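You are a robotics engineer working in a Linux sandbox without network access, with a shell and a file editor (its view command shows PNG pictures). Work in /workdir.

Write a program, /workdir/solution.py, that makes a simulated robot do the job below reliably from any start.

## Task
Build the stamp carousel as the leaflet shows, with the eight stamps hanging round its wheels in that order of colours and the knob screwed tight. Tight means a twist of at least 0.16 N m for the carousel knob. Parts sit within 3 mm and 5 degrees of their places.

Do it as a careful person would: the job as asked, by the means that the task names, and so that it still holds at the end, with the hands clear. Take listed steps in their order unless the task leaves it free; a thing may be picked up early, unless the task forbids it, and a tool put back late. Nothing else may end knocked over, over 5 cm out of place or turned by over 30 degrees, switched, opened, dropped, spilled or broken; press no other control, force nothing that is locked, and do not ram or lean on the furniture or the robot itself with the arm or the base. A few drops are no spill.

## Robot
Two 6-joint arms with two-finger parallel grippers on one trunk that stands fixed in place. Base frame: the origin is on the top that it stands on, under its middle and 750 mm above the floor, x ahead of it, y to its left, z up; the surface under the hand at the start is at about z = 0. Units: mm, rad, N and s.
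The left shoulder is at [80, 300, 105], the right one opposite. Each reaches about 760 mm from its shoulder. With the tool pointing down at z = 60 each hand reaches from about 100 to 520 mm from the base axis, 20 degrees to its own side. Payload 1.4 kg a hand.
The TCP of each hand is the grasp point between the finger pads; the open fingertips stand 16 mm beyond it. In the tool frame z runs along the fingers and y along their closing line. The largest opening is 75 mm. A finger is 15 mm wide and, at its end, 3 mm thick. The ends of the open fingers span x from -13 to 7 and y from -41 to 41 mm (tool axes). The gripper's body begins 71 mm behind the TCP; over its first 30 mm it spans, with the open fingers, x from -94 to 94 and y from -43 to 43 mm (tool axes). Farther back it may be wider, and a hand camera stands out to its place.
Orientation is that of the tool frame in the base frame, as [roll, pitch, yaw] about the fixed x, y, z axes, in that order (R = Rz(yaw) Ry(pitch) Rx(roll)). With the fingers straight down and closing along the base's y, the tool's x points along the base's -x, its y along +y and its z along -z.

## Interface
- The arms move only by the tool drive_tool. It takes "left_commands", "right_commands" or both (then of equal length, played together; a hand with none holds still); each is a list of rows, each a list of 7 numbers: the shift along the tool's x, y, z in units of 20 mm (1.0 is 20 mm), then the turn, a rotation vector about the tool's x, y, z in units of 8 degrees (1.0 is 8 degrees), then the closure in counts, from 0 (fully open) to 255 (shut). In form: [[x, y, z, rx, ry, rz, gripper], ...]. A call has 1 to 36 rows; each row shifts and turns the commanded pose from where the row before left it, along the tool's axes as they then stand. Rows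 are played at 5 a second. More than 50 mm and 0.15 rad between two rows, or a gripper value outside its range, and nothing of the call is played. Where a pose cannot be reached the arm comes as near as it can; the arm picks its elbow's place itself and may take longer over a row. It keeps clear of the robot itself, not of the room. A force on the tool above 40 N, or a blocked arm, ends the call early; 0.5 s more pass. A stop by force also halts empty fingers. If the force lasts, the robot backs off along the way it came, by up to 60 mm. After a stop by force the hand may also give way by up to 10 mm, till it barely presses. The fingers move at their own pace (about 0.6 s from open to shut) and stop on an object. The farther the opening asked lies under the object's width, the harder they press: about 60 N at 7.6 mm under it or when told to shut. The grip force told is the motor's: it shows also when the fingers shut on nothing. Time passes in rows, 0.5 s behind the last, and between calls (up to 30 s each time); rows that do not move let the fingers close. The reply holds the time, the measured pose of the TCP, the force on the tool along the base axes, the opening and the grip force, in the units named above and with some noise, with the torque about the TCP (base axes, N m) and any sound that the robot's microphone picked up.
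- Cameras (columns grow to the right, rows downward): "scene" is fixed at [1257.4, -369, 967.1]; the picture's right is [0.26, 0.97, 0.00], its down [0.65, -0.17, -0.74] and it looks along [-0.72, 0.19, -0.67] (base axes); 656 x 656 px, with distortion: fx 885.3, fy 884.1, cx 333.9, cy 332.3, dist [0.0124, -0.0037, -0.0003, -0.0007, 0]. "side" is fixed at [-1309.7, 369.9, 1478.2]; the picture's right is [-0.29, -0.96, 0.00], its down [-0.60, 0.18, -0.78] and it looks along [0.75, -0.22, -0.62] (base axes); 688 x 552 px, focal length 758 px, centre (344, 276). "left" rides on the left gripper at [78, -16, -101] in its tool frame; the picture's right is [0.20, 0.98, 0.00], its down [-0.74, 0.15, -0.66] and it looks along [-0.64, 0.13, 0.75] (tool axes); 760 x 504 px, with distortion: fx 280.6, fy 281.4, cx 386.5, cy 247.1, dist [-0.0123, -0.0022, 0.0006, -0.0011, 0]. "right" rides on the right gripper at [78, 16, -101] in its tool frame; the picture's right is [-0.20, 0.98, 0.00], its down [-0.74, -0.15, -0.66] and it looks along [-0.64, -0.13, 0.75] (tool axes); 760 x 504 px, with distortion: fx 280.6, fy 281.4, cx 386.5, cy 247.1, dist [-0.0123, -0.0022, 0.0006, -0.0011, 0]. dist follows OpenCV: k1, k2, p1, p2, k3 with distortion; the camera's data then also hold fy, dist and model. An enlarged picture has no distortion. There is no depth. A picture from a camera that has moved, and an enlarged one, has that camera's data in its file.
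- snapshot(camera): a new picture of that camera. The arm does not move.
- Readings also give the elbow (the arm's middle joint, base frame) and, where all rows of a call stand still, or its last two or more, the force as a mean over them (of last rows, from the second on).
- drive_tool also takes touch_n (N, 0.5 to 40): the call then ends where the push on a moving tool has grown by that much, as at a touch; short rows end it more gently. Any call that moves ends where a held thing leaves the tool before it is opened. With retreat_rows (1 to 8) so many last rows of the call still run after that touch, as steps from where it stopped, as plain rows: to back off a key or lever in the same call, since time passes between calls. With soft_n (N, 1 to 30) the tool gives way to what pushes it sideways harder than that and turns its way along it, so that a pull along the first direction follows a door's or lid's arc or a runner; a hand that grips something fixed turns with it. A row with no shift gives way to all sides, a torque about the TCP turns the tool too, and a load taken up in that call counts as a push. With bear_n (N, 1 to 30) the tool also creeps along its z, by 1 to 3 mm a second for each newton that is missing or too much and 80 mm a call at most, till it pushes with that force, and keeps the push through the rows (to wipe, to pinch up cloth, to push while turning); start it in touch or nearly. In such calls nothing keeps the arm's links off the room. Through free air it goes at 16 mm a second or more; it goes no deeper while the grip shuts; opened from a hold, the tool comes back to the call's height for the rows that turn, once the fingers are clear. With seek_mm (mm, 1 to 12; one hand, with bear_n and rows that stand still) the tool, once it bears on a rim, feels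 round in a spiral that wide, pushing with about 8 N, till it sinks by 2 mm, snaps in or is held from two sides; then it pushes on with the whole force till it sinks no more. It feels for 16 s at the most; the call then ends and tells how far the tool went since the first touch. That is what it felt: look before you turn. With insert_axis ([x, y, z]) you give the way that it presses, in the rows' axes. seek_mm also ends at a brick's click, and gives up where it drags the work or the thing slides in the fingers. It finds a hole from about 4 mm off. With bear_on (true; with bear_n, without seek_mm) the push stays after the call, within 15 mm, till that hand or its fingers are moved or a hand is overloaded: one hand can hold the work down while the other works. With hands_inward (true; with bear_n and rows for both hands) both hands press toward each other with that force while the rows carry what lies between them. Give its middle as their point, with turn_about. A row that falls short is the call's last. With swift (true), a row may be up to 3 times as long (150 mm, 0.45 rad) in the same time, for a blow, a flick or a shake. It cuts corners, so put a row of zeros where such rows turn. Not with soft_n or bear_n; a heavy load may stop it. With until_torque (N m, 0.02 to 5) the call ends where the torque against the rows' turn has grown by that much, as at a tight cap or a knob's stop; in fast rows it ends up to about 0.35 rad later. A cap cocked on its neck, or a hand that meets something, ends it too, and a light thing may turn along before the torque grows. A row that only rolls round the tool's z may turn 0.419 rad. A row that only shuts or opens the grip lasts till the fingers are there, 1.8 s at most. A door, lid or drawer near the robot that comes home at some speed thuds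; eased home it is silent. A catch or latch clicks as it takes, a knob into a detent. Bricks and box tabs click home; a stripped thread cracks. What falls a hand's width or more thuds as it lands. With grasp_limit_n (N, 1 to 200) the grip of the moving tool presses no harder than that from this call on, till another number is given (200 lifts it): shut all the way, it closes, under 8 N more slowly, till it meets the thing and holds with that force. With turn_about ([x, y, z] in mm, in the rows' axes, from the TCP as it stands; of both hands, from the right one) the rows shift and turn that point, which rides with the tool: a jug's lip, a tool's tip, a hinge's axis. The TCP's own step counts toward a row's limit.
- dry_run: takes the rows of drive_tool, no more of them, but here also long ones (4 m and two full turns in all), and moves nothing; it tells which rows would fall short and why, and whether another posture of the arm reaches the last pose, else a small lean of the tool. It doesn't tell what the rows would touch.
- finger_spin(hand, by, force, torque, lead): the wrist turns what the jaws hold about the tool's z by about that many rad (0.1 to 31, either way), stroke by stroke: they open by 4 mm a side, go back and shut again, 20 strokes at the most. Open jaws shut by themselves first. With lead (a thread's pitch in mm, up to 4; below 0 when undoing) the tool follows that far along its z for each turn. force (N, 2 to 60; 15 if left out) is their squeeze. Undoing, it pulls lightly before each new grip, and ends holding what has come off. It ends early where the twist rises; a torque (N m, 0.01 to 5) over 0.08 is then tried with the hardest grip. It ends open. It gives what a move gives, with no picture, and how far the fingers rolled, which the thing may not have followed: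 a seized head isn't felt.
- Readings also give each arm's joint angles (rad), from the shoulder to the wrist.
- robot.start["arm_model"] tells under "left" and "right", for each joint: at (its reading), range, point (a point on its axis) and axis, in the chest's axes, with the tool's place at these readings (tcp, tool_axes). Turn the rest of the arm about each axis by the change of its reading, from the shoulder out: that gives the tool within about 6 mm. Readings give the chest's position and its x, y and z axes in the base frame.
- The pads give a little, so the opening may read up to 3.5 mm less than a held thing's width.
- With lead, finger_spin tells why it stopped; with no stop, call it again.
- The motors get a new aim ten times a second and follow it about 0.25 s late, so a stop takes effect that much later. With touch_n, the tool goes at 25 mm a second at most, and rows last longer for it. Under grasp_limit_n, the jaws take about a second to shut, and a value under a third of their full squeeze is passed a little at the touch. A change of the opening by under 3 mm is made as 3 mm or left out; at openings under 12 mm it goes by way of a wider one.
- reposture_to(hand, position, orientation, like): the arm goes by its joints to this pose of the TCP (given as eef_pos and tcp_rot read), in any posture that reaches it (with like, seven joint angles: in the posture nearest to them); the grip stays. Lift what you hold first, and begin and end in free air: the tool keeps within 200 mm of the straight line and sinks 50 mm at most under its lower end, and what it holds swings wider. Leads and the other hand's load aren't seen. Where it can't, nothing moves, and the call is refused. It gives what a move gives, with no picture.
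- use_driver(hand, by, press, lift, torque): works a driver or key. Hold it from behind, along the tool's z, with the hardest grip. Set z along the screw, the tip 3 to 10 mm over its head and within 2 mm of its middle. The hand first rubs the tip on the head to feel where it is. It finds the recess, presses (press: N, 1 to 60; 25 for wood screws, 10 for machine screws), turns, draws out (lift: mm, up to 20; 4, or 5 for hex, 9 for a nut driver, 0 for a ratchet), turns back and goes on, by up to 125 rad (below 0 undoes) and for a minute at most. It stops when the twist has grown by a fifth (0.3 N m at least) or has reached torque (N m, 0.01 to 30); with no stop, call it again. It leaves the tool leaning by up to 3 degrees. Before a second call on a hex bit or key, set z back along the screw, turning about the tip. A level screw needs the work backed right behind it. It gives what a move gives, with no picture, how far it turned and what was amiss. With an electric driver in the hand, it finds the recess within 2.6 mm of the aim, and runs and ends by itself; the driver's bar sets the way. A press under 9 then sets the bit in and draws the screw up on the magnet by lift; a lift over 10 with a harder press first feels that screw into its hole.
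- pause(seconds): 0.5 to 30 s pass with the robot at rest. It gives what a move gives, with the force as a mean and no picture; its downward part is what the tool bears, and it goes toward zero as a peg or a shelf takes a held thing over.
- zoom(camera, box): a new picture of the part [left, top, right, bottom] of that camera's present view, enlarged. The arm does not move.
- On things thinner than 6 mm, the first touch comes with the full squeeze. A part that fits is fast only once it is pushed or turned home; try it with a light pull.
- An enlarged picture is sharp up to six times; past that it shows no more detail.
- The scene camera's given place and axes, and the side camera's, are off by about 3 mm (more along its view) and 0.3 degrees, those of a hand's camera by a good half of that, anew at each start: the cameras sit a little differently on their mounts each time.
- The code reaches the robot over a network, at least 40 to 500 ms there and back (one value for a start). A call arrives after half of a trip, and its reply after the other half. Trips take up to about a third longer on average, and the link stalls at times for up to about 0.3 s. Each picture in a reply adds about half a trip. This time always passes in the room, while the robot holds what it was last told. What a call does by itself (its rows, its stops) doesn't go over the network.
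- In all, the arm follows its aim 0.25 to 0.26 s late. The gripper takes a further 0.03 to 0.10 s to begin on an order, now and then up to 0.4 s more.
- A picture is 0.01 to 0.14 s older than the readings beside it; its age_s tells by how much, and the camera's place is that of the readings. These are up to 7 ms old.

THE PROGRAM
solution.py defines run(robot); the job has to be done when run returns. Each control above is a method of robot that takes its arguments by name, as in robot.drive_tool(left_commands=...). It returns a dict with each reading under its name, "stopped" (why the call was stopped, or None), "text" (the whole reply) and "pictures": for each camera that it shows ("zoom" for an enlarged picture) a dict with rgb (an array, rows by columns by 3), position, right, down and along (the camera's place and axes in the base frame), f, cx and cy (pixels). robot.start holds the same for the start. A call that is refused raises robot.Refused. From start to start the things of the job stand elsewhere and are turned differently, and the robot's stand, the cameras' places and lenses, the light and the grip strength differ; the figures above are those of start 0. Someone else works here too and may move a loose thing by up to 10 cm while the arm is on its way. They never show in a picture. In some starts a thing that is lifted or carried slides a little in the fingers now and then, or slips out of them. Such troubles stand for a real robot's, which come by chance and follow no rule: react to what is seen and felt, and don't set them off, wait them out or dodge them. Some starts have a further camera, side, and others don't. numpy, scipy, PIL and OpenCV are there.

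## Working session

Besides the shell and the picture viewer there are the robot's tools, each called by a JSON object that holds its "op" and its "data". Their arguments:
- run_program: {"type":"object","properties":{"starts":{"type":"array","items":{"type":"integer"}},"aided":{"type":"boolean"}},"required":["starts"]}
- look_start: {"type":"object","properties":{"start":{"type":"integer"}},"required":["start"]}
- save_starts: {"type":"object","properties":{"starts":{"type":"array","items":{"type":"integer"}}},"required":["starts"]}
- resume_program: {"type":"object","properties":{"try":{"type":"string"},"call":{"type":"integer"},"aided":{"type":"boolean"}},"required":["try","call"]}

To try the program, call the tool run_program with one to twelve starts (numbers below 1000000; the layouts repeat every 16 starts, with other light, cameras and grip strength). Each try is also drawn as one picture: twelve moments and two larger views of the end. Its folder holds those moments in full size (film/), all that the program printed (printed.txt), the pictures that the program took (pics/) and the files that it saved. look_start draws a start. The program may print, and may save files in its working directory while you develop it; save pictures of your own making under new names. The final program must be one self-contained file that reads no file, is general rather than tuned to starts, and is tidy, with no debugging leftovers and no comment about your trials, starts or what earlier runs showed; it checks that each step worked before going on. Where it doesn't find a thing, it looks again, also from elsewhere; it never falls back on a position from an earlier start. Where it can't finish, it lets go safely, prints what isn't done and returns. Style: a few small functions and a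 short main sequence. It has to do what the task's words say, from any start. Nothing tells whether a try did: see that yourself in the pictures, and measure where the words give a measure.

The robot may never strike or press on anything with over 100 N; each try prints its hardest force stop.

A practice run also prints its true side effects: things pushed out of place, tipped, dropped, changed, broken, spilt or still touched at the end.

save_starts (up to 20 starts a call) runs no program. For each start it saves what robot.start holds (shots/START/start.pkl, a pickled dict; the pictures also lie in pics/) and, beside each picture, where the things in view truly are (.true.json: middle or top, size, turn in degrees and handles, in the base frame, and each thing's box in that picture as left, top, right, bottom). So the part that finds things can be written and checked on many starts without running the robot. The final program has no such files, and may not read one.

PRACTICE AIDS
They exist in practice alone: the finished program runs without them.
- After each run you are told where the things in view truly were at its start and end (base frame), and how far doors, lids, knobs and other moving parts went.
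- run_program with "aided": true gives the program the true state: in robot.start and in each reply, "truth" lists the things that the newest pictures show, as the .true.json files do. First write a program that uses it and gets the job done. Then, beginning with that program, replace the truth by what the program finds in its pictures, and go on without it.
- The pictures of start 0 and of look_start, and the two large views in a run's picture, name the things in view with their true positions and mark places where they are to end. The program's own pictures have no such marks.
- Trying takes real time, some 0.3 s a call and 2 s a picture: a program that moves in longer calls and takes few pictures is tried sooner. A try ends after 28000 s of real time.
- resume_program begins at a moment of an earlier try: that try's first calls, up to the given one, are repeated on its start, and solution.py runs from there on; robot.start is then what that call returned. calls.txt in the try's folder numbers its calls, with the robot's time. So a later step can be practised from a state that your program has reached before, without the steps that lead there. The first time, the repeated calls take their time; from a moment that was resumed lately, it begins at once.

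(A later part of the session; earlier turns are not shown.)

View /tmp/m0.png

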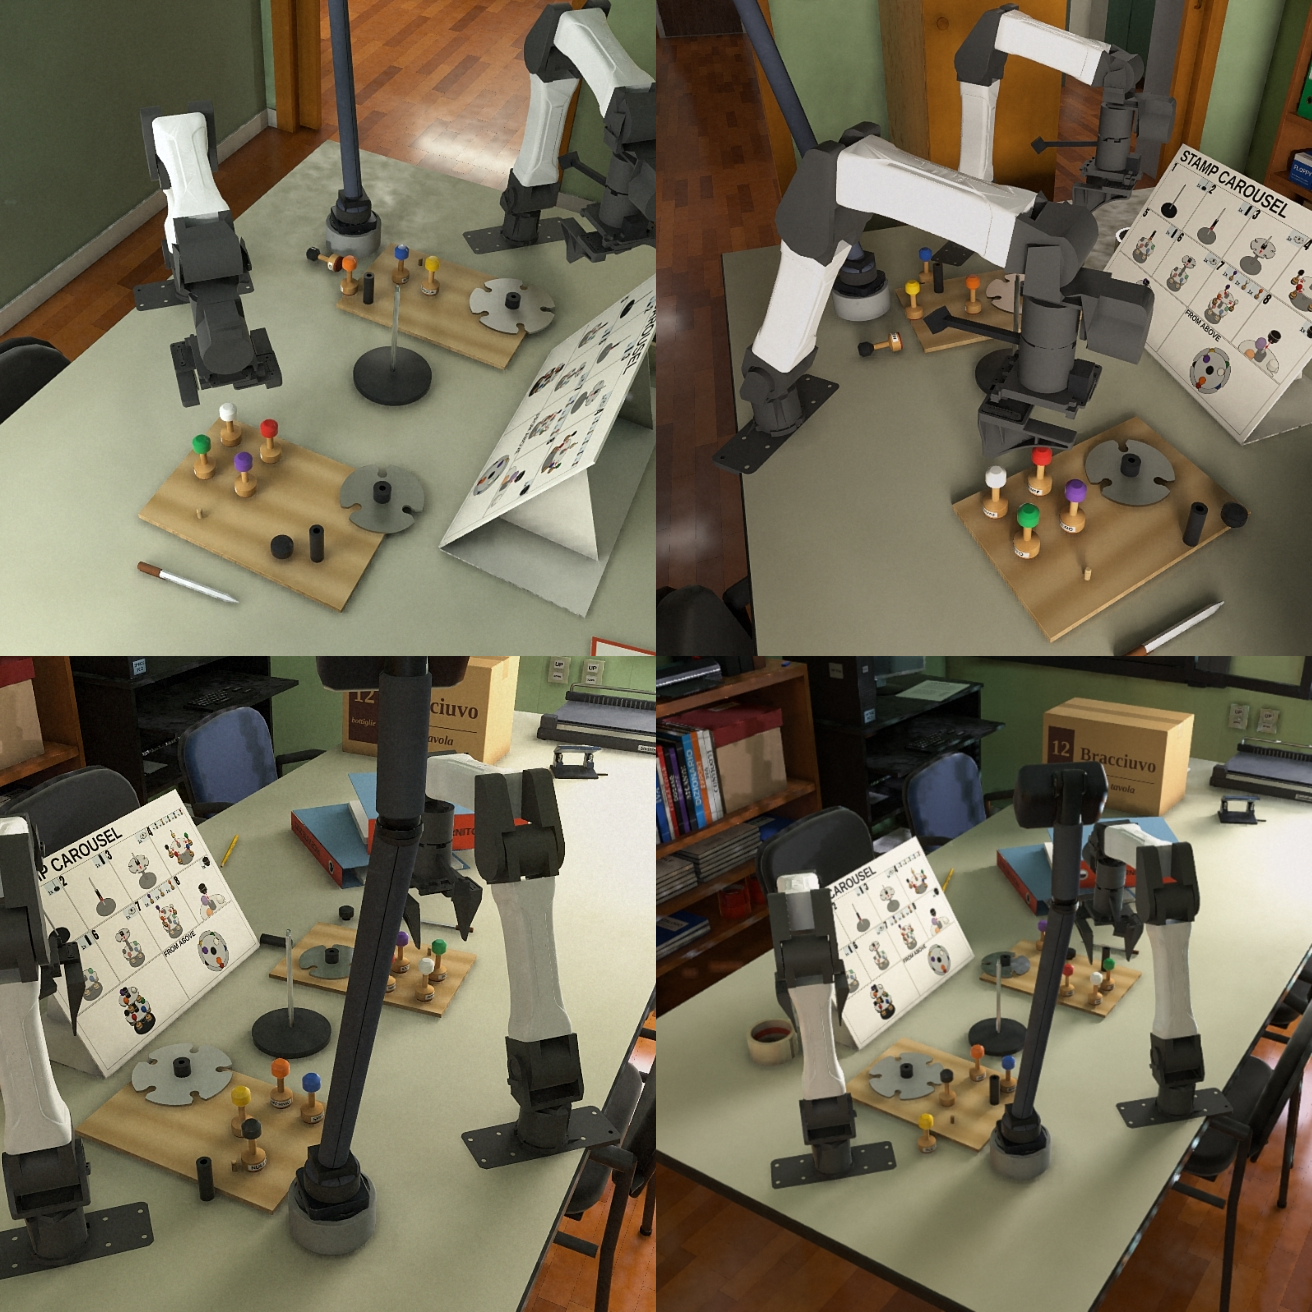

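View /tmp/m1.png

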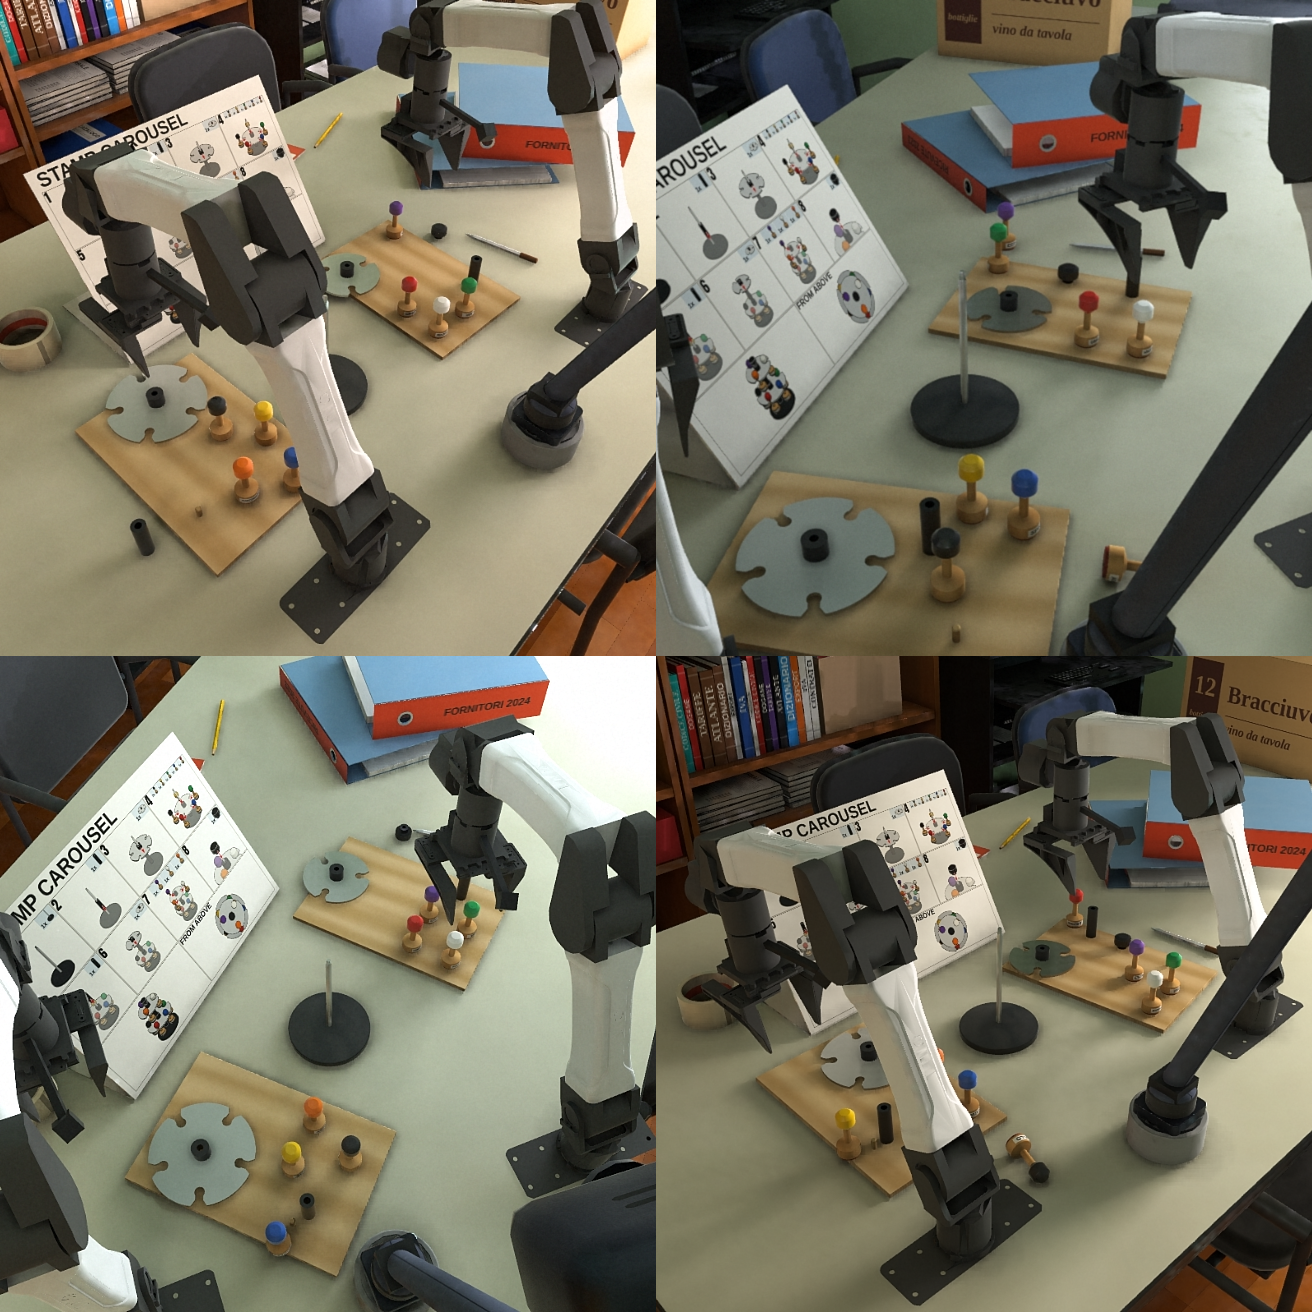

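View /tmp/m2.png

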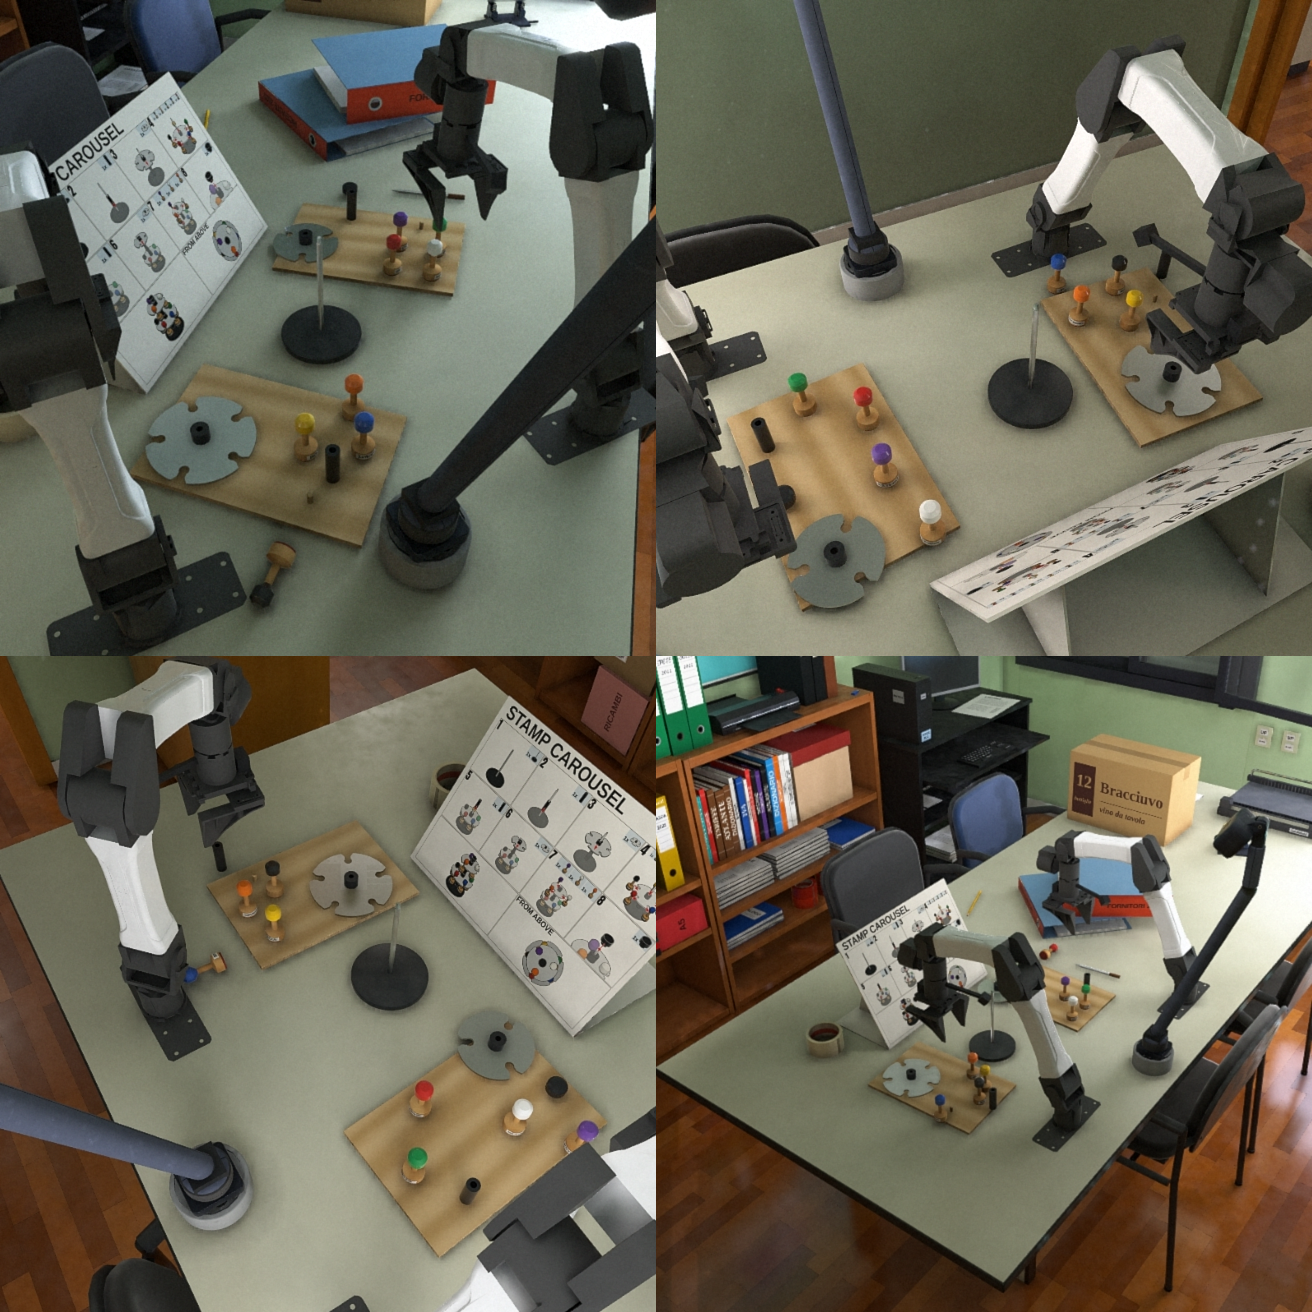

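View /tmp/m3.png

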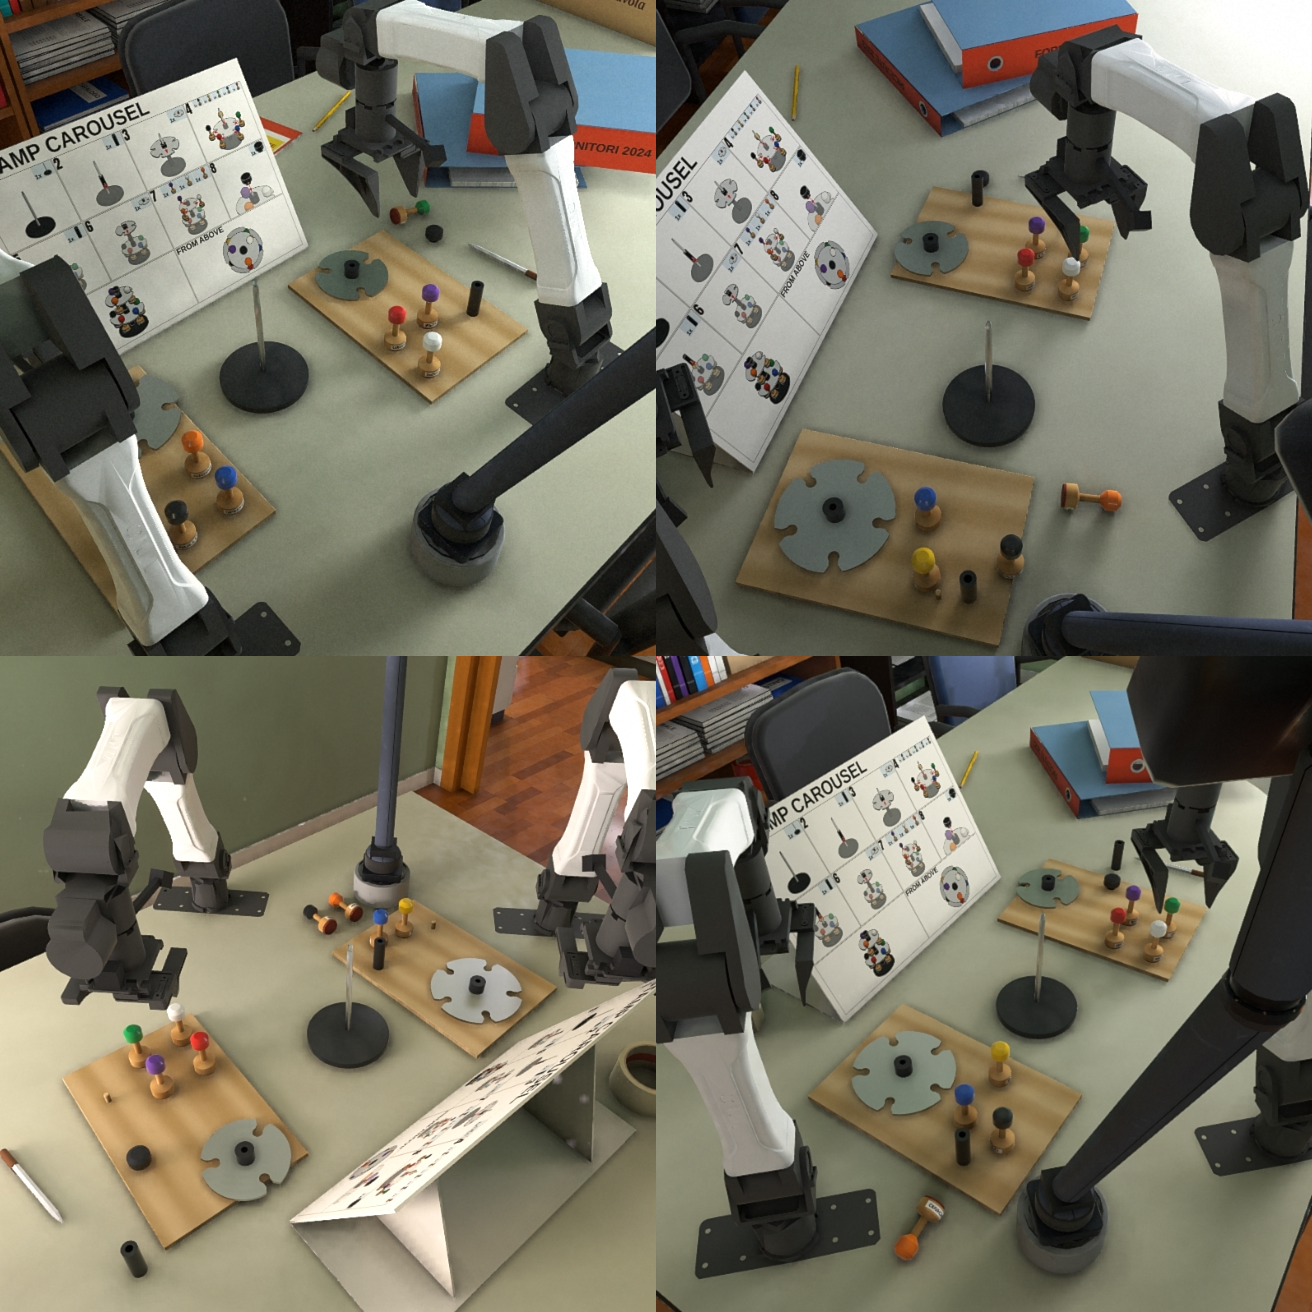

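```bash
cd /workdir; cat > solution.py <<'EOF'
import numpy as np, cv2, pickle
def run(robot):
    print([m for m in dir(robot) if not m.startswith('_')])
    import inspect
    k=0
    for box in ([0,40,320,360],[0,130,110,240],[60,100,170,210],[120,90,230,200],[180,70,290,180],[30,200,140,310],[80,190,190,300],[140,160,250,270],[200,140,310,250],[80,260,190,370],[190,200,300,310]):
        r=robot.zoom(camera='scene',box=box)
        print(r['text'], {a:(b if a!='rgb' else b.shape) for a,b in r['pictures']['zoom'].items()})
EOF
```

```text
(no output)
```

{"op": "run_program", "data": {"starts": [12]}}

```text
start 12: the program ran to its end; ended at 4 s after 11 calls; force stops 0; side effects: none; picture: runs/002_start12/film.png
truly, at the start (base frame, mm): carousel foot middle [335.0, 8.0, 91.0], turned -80.0 degrees; spacer tube middle [200.0, 269.0, 36.0], turned -151.0 degrees; large stamp wheel middle [397.0, 184.0, 19.0], turned -98.0 degrees; urgent stamp middle [259.0, -163.0, 43.0], turned -90.0 degrees; shipped stamp middle [205.0, 160.0, 43.0], turned -90.0 degrees; checked stamp middle [450.0, -393.0, 14.0], turned -10.0 degrees; draft stamp middle [254.0, 247.0, 43.0], turned -155.0 degrees; void stamp middle [205.0, 225.0, 43.0], turned -90.0 degrees; spacer tube middle [228.0, -292.0, 36.0], turned -90.0 degrees; small stamp wheel middle [403.0, -214.0, 19.0], turned 8.0 degrees; filed stamp middle [270.0, 160.0, 43.0], turned -90.0 degrees; received stamp middle [194.0, -162.0, 43.0], turned -90.0 degrees; export stamp middle [258.0, -228.0, 43.0], turned -90.0 degrees; carousel knob middle [386.0, -380.0, 12.0], turned 32.0 degrees; left stamp board middle [315.0, 225.0, 12.0], turned -90.0 degrees; right stamp board middle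 [303.0, -228.0, 12.0], turned -90.0 degrees
truly, at the end (base frame, mm): carousel foot middle [335.0, 8.0, 91.0], turned -80.0 degrees; spacer tube middle [200.0, 269.0, 36.0], turned -151.0 degrees; large stamp wheel middle [397.0, 184.0, 19.0], turned -98.0 degrees; urgent stamp middle [259.0, -163.0, 43.0], turned -90.0 degrees; shipped stamp middle [205.0, 160.0, 43.0], turned -90.0 degrees; checked stamp middle [450.0, -393.0, 14.0], turned -10.0 degrees; draft stamp middle [254.0, 247.0, 43.0], turned -155.0 degrees; void stamp middle [205.0, 225.0, 43.0], turned -90.0 degrees; spacer tube middle [228.0, -292.0, 36.0], turned -90.0 degrees; small stamp wheel middle [403.0, -214.0, 19.0], turned 8.0 degrees; filed stamp middle [270.0, 160.0, 43.0], turned -90.0 degrees; received stamp middle [194.0, -162.0, 43.0], turned -90.0 degrees; export stamp middle [258.0, -228.0, 43.0], turned -90.0 degrees; carousel knob middle [386.0, -380.0, 12.0], turned 32.0 degrees; left stamp board middle [315.0, 225.0, 12.0], turned -90.0 degrees; right stamp board middle [303.0, -228.0, 12.0], turned -90.0 degrees
, 'cx': 1630.1, 'cy': 1384.4, 'age_s': 0.106, 'rgb': (656, 656, 3)}
5.97 times; it has an f, cx and cy of its own {'position': array([-217. ,  378.9,  785.5]), 'right': array([-0.6681, -0.7441,  0.    ]), 'down': array([-0.5411,  0.4859, -0.6864]), 'along': array([ 0.5107, -0.4585, -0.7272]), 'f': 4489.7, 'cx': 1274.4, 'cy': 1445.3, 'age_s': 0.095, 'rgb': (656, 656, 3)}
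5.97 times; it has an f, cx and cy of its own {'position': array([-217. ,  378.9,  785.5]), 'right': array([-0.6681, -0.7441,  0.    ]), 'down': array([-0.5411,  0.4859, -0.6864]), 'along': array([ 0.5107, -0.4585, -0.7272]), 'f': 4489.7, 'cx': 917.3, 'cy': 1564.9, 'age_s': 0.105, 'rgb': (656, 656, 3)}
5.97 times; it has an f, cx and cy of its own {'position': array([-217. ,  378.9,  785.5]), 'right': array([-0.6681, -0.7441,  0.    ]), 'down': array([-0.5411,  0.4859, -0.6864]), 'along': array([ 0.5107, -0.4585, -0.7272]), 'f': 4486.3, 'cx': 1808.9, 'cy': 788.7, 'age_s': 0.114, 'rgb': (656, 656, 3)}
5.97 times; it has an f, cx and cy of its own {'position': array([-217. ,  378.9,  785.5]), 'right': array([-0.6681, -0.7441,  0.    ]), 'down': array([-0.5411,  0.4859, -0.6864]), 'along': array([ 0.5107, -0.4585, -0.7272]), 'f': 4486.3, 'cx': 1512.0, 'cy': 848.4, 'age_s': 0.123, 'rgb': (656, 656, 3)}
5.96 times; it has an f, cx and cy of its own {'position': array([-217. ,  378.9,  785.5]), 'right': array([-0.6681, -0.7441,  0.    ]), 'down': array([-0.5411,  0.4859, -0.6864]), 'along': array([ 0.5107, -0.4585, -0.7272]), 'f': 4482.9, 'cx': 1154.5, 'cy': 1027.0, 'age_s': 0.122, 'rgb': (656, 656, 3)}
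5.96 times; it has an f, cx and cy of its own {'position': array([-217. ,  378.9,  785.5]), 'right': array([-0.6681, -0.7441,  0.    ]), 'down': array([-0.5411,  0.4859, -0.6864]), 'along': array([ 0.5107, -0.4585, -0.7272]), 'f': 4482.9, 'cx': 797.6, 'cy': 1146.5, 'age_s': 0.121, 'rgb': (656, 656, 3)}
5.96 times; it has an f, cx and cy of its own {'position': array([-217. ,  378.9,  785.5]), 'right': array([-0.6681, -0.7441,  0.    ]), 'down': array([-0.5411,  0.4859, -0.6864]), 'along': array([ 0.5107, -0.4585, -0.7272]), 'f': 4482.9, 'cx': 1511.4, 'cy': 431.2, 'age_s': 0.12, 'rgb': (656, 656, 3)}
5.96 times; it has an f, cx and cy of its own {'position': array([-217. ,  378.9,  785.5]), 'right': array([-0.6681, -0.7441,  0.    ]), 'down': array([-0.5411,  0.4859, -0.6864]), 'along': array([ 0.5107, -0.4585, -0.7272]), 'f': 4482.9, 'cx': 857.1, 'cy': 789.0, 'age_s': 0.096, 'rgb': (656, 656, 3)}
```

```bash
cd /workdir; ls -R runs/002_start12 | head -60; head -c 1500 runs/002_start12/printed.txt; cat runs/002_start12/calls.txt; python3 -c "
import cv2,glob,numpy as np
fs=sorted(glob.glob('runs/002_start12/pics/*zoom*.png'))
a=[cv2.imread(f) for f in fs]
cv2.imwrite('/tmp/a.png',np.vstack([np.hstack(a[1:3]),np.hstack(a[3:5])]))
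cv2.imwrite('/tmp/b.png',np.vstack([np.hstack(a[5:7]),np.hstack(a[7:9])]))
cv2.imwrite('/tmp/c.png',np.hstack(a[9:11]))
"
```

```text
runs/002_start12:
calls.txt
film
film.png
pics
printed.txt
solution.py

runs/002_start12/film:
00_0s.png
01_0s.png
02_0s.png
03_0s.png
04_0s.png
05_0s.png
06_4s.png
07_4s.png
08_4s.png
09_4s.png
10_4s.png
11_4s.png

runs/002_start12/pics:
000_left.json
000_left.png
000_right.json
000_right.png
000_scene.json
000_scene.png
000_side.json
000_side.png
001_zoom.json
001_zoom.png
002_zoom.json
002_zoom.png
003_zoom.json
003_zoom.png
004_zoom.json
004_zoom.png
005_zoom.json
005_zoom.png
006_zoom.json
006_zoom.png
007_zoom.json
007_zoom.png
008_zoom.json
008_zoom.png
009_zoom.json
009_zoom.png
010_zoom.json
010_zoom.png
011_zoom.json
011_zoom.png
['Refused', 'start']
2.05 times; it has an f, cx and cy of its own {'position': array([-217. ,  378.9,  785.5]), 'right': array([-0.6681, -0.7441,  0.    ]), 'down': array([-0.5411,  0.4859, -0.6864]), 'along': array([ 0.5107, -0.4585, -0.7272]), 'f': 1542.6, 'cx': 683.4, 'cy': 599.0, 'age_s': 0.118, 'rgb': (656, 656, 3)}
5.97 times; it has an f, cx and cy of its own {'position': array([-217. ,  378.9,  785.5]), 'right': array([-0.6681, -0.7441,  0.    ]), 'down': array([-0.5411,  0.4859, -0.6864]), 'along': array([ 0.5107, -0.4585, -0.7272]), 'f': 4486.3, 'cx': 1986.0, 'cy': 1205.1, 'age_s': 0.117, 'rgb': (656, 656, 3)}
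5.97 times; it has an f, cx and cy of its own {'position': array([-217. ,  378.9,  785.5]), 'right': array([-0.6681, -0.7441,  0.    ]), 'down': array([-0.5411,  0.4859, -0.6864]), 'along': array([ 0.5107, -0.4585, -0.7272]), 'f': 4486.3, 'cx': 1630.1, 'cy': 1384.4, 'age_s': 0.106, 'rgb': (656, 656, 3)}
5.97 times; it has an f, cx and cy of its own {'position': array([-217. ,  378.9,  785.5]), 'right': array([-0.6681, -0.7441,  0.    ]), 'down': array([-0.5411,  0.4859, -0.6864]), 'along': array([ 0.5107, -0.4585, -0.7272]), 'f': 4489.7, 'cx': 1274.4, 'cy': 1445.3, 'age_s': 0.095, 'rgb': (656, 656, 3)}
5.97 times; it has an f, cx and cy of its own {'position': array([-217. ,  378.9,  785.5]), 'right': array([-0.6681, -0.7441,  0.    ]), 'down': array([-0.5411,  0.4859, -0.6864]), 'along': array([ 0.5107, -0.4585, -0.7272]), 'f': 4489.7, 'cx': 917.3, 'cy': 1561 0.2 s zoom
2 0.6 s zoom
3 1.0 s zoom
4 1.4 s zoom
5 1.8 s zoom
6 2.2 s zoom
7 2.6 s zoom
8 3.0 s zoom
9 3.4 s zoom
10 3.8 s zoom
11 4.2 s zoom
```

View /tmp/a.png

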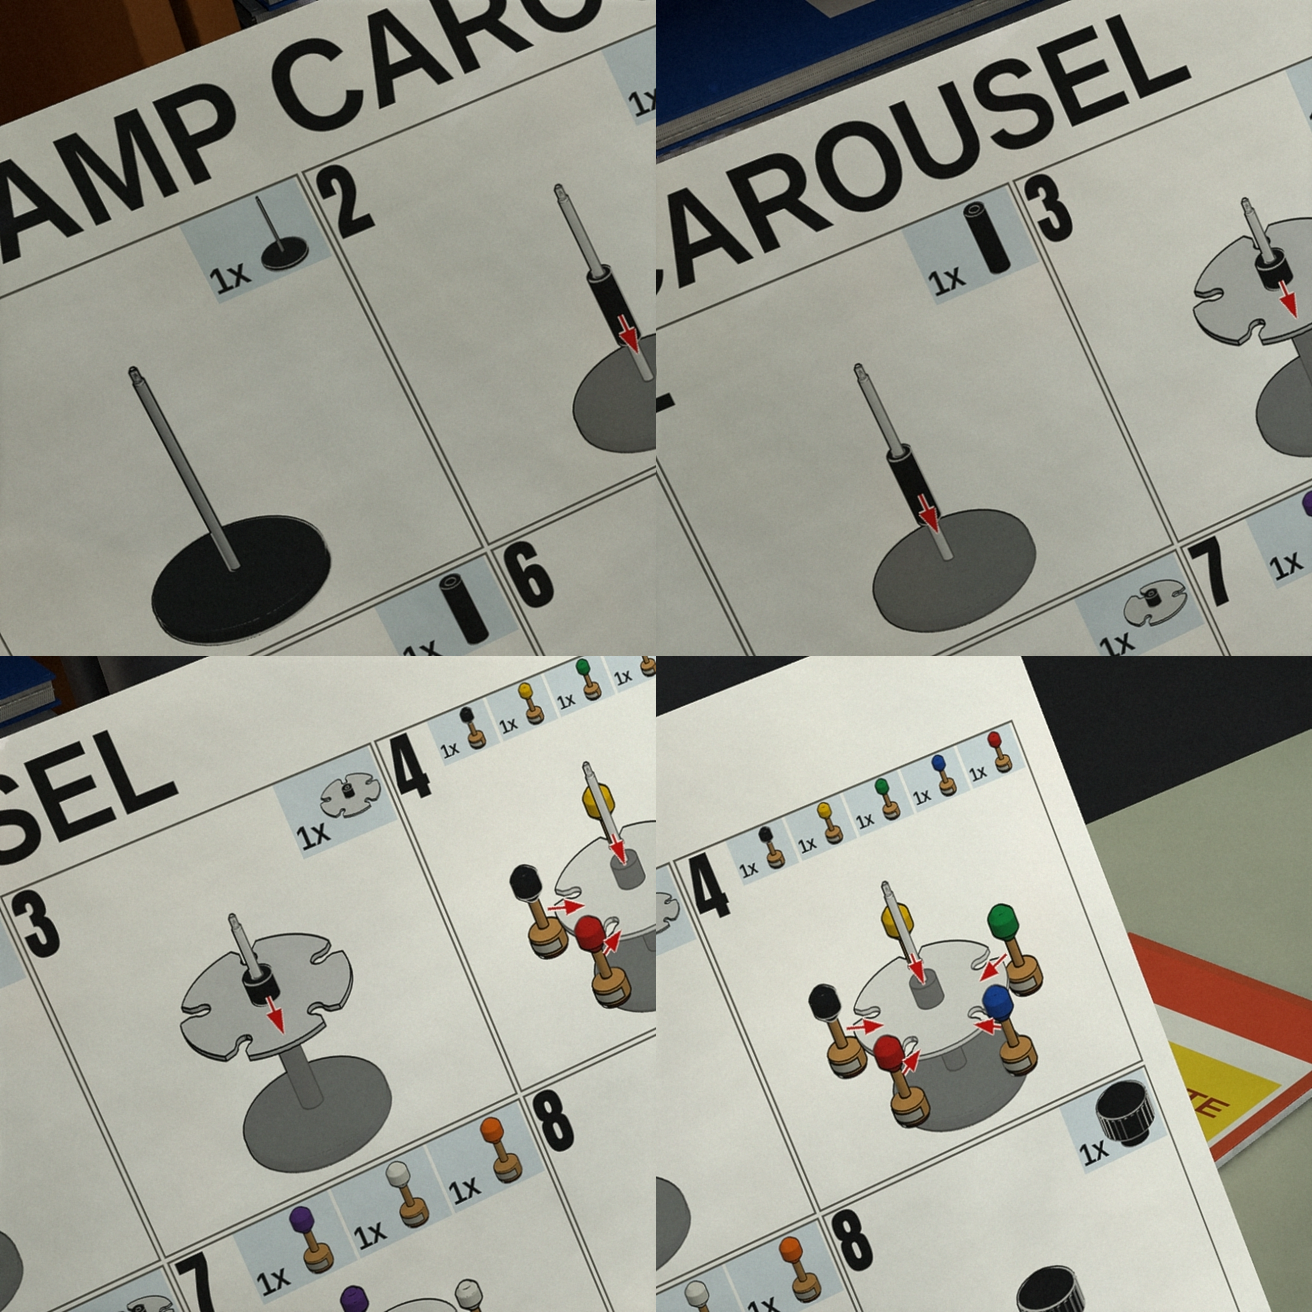

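View /tmp/b.png

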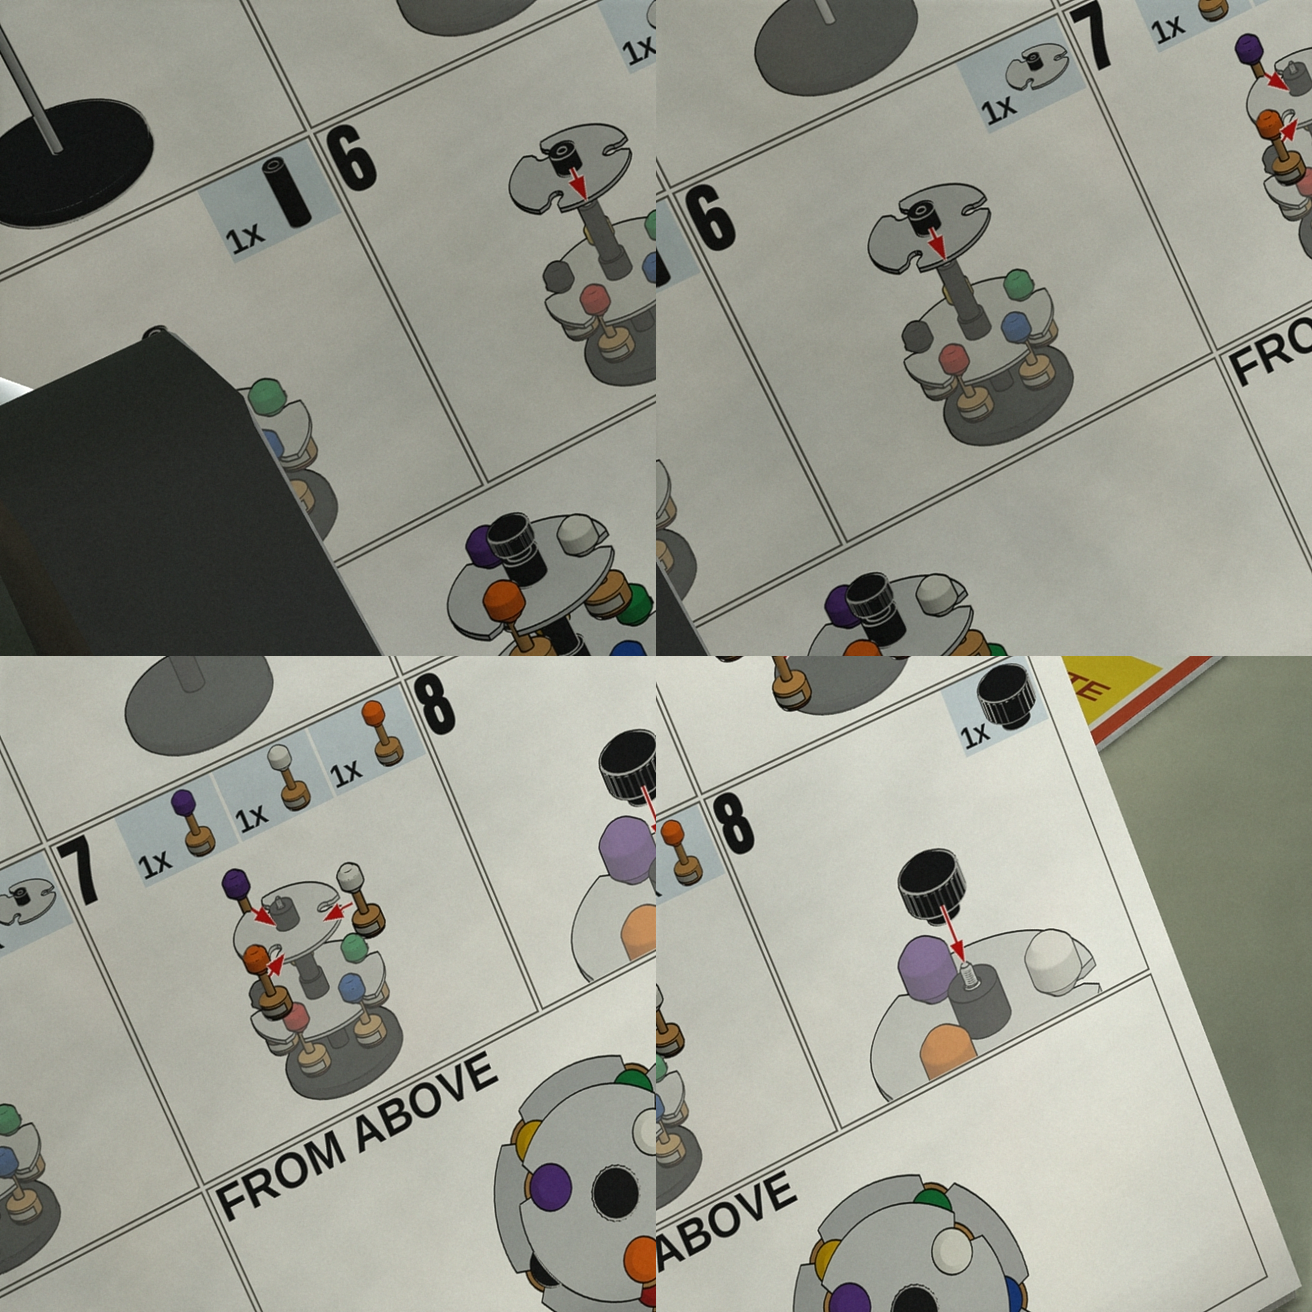

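View /tmp/c.png

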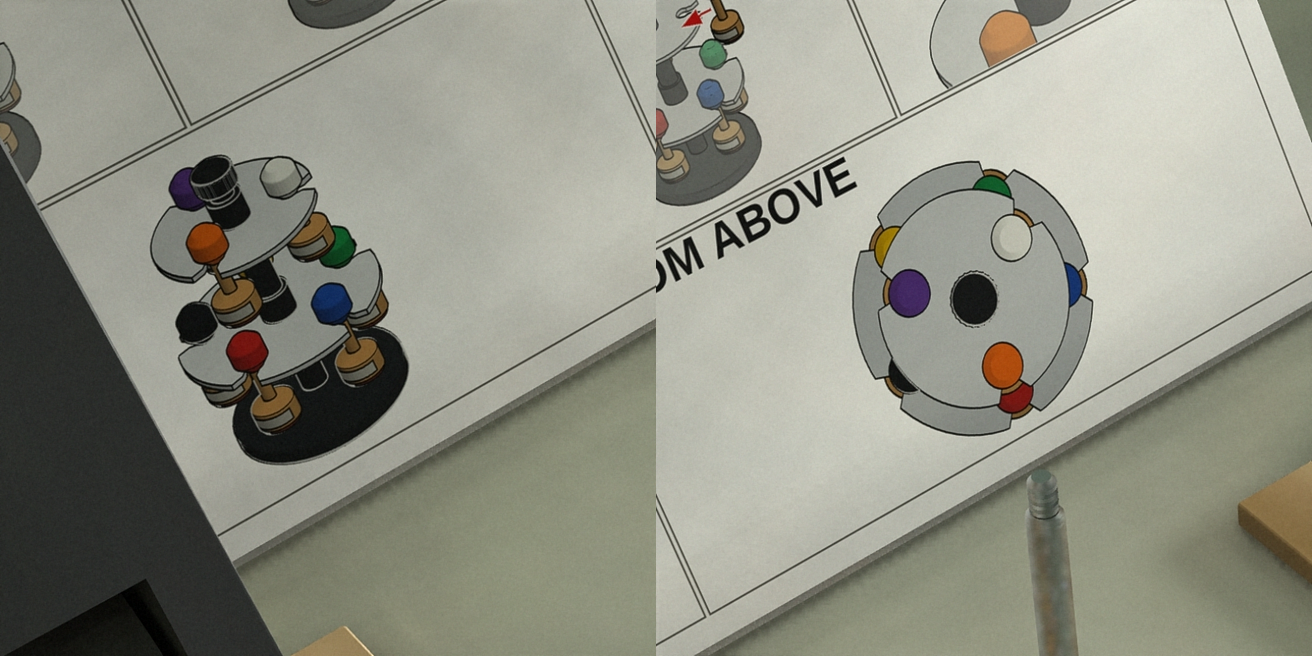

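```bash
cd /workdir
cat > solution.py <<'EOF'
import numpy as np, cv2, pickle, time, os, sys
from scipy.spatial.transform import Rotation as Ro
def proj(c,p):
    d=np.array(p)-c['position']
    return np.array([c['f']*(d@c['right'])/(d@c['along'])+c['cx'],c['f']*(d@c['down'])/(d@c['along'])+c['cy']])
def show(r,h='right'):
    print(r['time'],r[h+'_eef_pos'],r[h+'_tcp_rot'],r[h+'_ft_force'],r[h+'_ft_torque'],r[h+'_finger_gap'],r['stopped'],list(r['pictures']))
def run(robot):
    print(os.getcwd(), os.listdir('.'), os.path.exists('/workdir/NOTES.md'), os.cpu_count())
    s=robot.start
    show(s)
    t=time.time()
    r=robot.drive_tool(right_commands=[[0,0,0,0,0,0,0]]); show(r); print(r['text']); print(time.time()-t)
    for i in range(3):
        r=robot.drive_tool(right_commands=[[0,0,0,0,0,0,0]]); show(r)
    r=robot.drive_tool(right_commands=[[0,0,-2,0,0,0,0]]*2); show(r)
    for i in range(2):
        r=robot.drive_tool(right_commands=[[0,0,0,0,0,0,0]]); show(r)
    for i in range(6):
        r=robot.drive_tool(right_commands=[[0,0.05,0,0,0,0,0]]); show(r)
    for i in range(6):
        r=robot.drive_tool(right_commands=[[0.05,0,0,0,0,0,0]]); show(r)
    for i in range(6):
        r=robot.drive_tool(right_commands=[[0,0,0.05,0,0,0,0]]); show(r)
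    print(time.time()-t)
    r=robot.dry_run(right_commands=[[-20,0,0,0,0,0,0]]); print(r)
    r=robot.reposture_to(hand='right',position=[400,-300,200],orientation=[np.pi,0,np.pi]); show(r); print(r['text'])
    cam=s['pictures']['scene']
    u=proj(cam,[400,-300,280])
    r=robot.zoom(camera='scene',box=[u[0]-130,u[1]-130,u[0]+130,u[1]+130]); print(r.keys())
    r=robot.reposture_to(hand='right',position=[400,-300,200],orientation=[np.pi,0,np.pi/2]); show(r)
    r=robot.zoom(camera='scene',box=[u[0]-130,u[1]-130,u[0]+130,u[1]+130])
    r=robot.reposture_to(hand='right',position=[400,-300,200],orientation=[np.pi,0,-np.pi/2]); show(r)
    r=robot.zoom(camera='scene',box=[u[0]-130,u[1]-130,u[0]+130,u[1]+130])
    r=robot.drive_tool(right_commands=[[0,0,0,0,0,0,255]]); show(r)
    r=robot.zoom(camera='scene',box=[u[0]-130,u[1]-130,u[0]+130,u[1]+130])
    r=robot.snapshot(camera='right'); print(r.keys(), r['text'])
    r=robot.zoom(camera='right',box=[330,180,450,300]); print(r['pictures']['zoom']['rgb'].shape, r['text'])
    print(time.time()-t)
EOF
```

```text
(no output)
```

{"op": "run_program", "data": {"starts": [1]}}

```text
start 1: the program crashed; ended at 26 s after 27 calls; force stops 0; side effects: none; picture: runs/003_start1/film.png
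truly, at the start (base frame, mm): carousel foot middle [324.0, -73.0, 91.0], turned -48.0 degrees; spacer tube middle [106.0, 92.0, 36.0], turned -45.0 degrees; large stamp wheel middle [253.0, 147.0, 19.0], turned -45.0 degrees; urgent stamp middle [440.0, -272.0, 43.0], turned -34.0 degrees; shipped stamp middle [62.0, 126.0, 35.0], turned -119.0 degrees; checked stamp middle [458.0, -362.0, 43.0], turned -34.0 degrees; draft stamp middle [107.0, 1.0, 43.0], turned -103.0 degrees; void stamp middle [103.0, -105.0, 14.0], turned 134.0 degrees; spacer tube middle [626.0, -272.0, 36.0], turned -65.0 degrees; small stamp wheel middle [536.0, -199.0, 19.0], turned -34.0 degrees; filed stamp middle [191.0, 59.0, 43.0], turned -89.0 degrees; received stamp middle [404.0, -326.0, 43.0], turned -34.0 degrees; export stamp middle [494.0, -308.0, 43.0], turned -34.0 degrees; carousel knob middle [665.0, -227.0, 20.0], turned 142.0 degrees; tape roll middle [403.0, 382.0, 24.0], turned -135.0 degrees; right stamp board middle [519.0, -270.0, 12.0], turned -34.0 degrees
truly, at the end (base frame, mm): carousel foot middle [324.0, -73.0, 91.0], turned -48.0 degrees; spacer tube middle [106.0, 92.0, 36.0], turned -45.0 degrees; large stamp wheel middle [253.0, 147.0, 19.0], turned -45.0 degrees; urgent stamp middle [440.0, -272.0, 43.0], turned -34.0 degrees; shipped stamp middle [62.0, 126.0, 35.0], turned -119.0 degrees; checked stamp middle [458.0, -362.0, 43.0], turned -34.0 degrees; draft stamp middle [107.0, 1.0, 43.0], turned -103.0 degrees; void stamp middle [103.0, -105.0, 14.0], turned 134.0 degrees; spacer tube middle [626.0, -272.0, 36.0], turned -65.0 degrees; small stamp wheel middle [536.0, -199.0, 19.0], turned -34.0 degrees; filed stamp middle [191.0, 59.0, 43.0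], turned -89.0 degrees; received stamp middle [404.0, -326.0, 43.0], turned -34.0 degrees; export stamp middle [494.0, -308.0, 43.0], turned -34.0 degrees; carousel knob middle [665.0, -227.0, 20.0], turned 142.0 degrees; tape roll middle [403.0, 382.0, 24.0], turned -135.0 degrees; right stamp board middle [519.0, -270.0, 12.0], turned -34.0 degrees
1.2, -0.2, -0.2] [0.01, 0.0, 0.02] 74.9 None []
12.0 [397.0, -292.9, 145.6] [3.133, -0.026, 3.138] [-1.8, -0.2, -0.6] [0.04, 0.01, 0.01] 74.9 None []
13.0 [397.2, -291.7, 145.6] [3.133, -0.028, 3.14] [-1.6, -0.1, -0.5] [0.0, -0.01, -0.03] 74.9 None []
14.0 [397.3, -291.2, 145.7] [3.133, -0.027, 3.14] [-0.6, -0.3, -0.8] [-0.01, -0.02, 0.03] 74.9 None []
15.0 [397.2, -291.1, 145.7] [3.133, -0.027, 3.14] [-0.9, -0.9, -0.3] [0.03, 0.03, -0.01] 74.9 None []
16.0 [396.2, -290.6, 144.6] [3.135, -0.03, 3.138] [0.9, 0.3, -0.4] [0.01, 0.0, 0.05] 74.9 None []
17.0 [394.9, -290.9, 143.5] [3.134, -0.037, 3.138] [0.7, -1.3, 0.1] [0.01, -0.01, 0.02] 74.9 None []
18.0 [393.1, -291.0, 141.9] [3.135, -0.045, 3.14] [1.5, -0.2, 0.2] [-0.03, 0.02, 0.0] 74.9 None []
19.0 [391.9, -290.8, 141.8] [3.135, -0.045, 3.14] [1.0, -0.2, 0.6] [0.0, 0.02, 0.03] 74.9 None []
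20.0 [392.0, -290.8, 141.3] [3.135, -0.047, 3.138] [1.9, -0.1, 0.5] [0.04, 0.02, 0.0] 74.9 None []
21.0 [391.8, -290.9, 139.3] [3.135, -0.049, 3.138] [0.9, -0.2, 0.2] [-0.01, 0.03, 0.01] 74.9 None []
22.0 [391.7, -291.0, 138.4] [3.135, -0.047, 3.138] [1.4, -0.3, -0.3] [-0.03, 0.01, 0.02] 74.9 None []
23.0 [391.3, -290.8, 137.6] [3.135, -0.047, 3.14] [1.0, -1.0, 1.4] [-0.02, 0.0, 0.0] 74.9 None []
24.0 [391.7, -290.8, 137.1] [3.135, -0.045, 3.14] [3.2, -1.2, 0.6] [-0.02, 0.02, 0.0] 74.9 None []
25.0 [391.9, -291.1, 136.0] [3.134, -0.047, 3.138] [1.6, -0.1, 1.5] [0.0, 0.0, 0.01] 74.9 None []
16.577765941619873
{'stopped': None, 'text': 'right hand would fall short: row 1 (row 1: joint 4 at its end (1 is at the shoulder); short by 378.0 mm and 0.0 rad; no clear posture reaches the last pose from here)', 'right hand would fall short': 'row 1 (row 1: joint 4 at its end (1 is at the shoulder); short by 378.0 mm and 0.0 rad; no clear posture reaches the last pose from here)', 'pictures': {}}
Traceback (most recent call last):
  File "solution.py", line 27, in run
    r=robot.reposture_to(hand='right',position=[400,-300,200],orientation=[np.pi,0,np.pi]); show(r); print(r['text'])
Refused: it found no way there; nothing moved
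```

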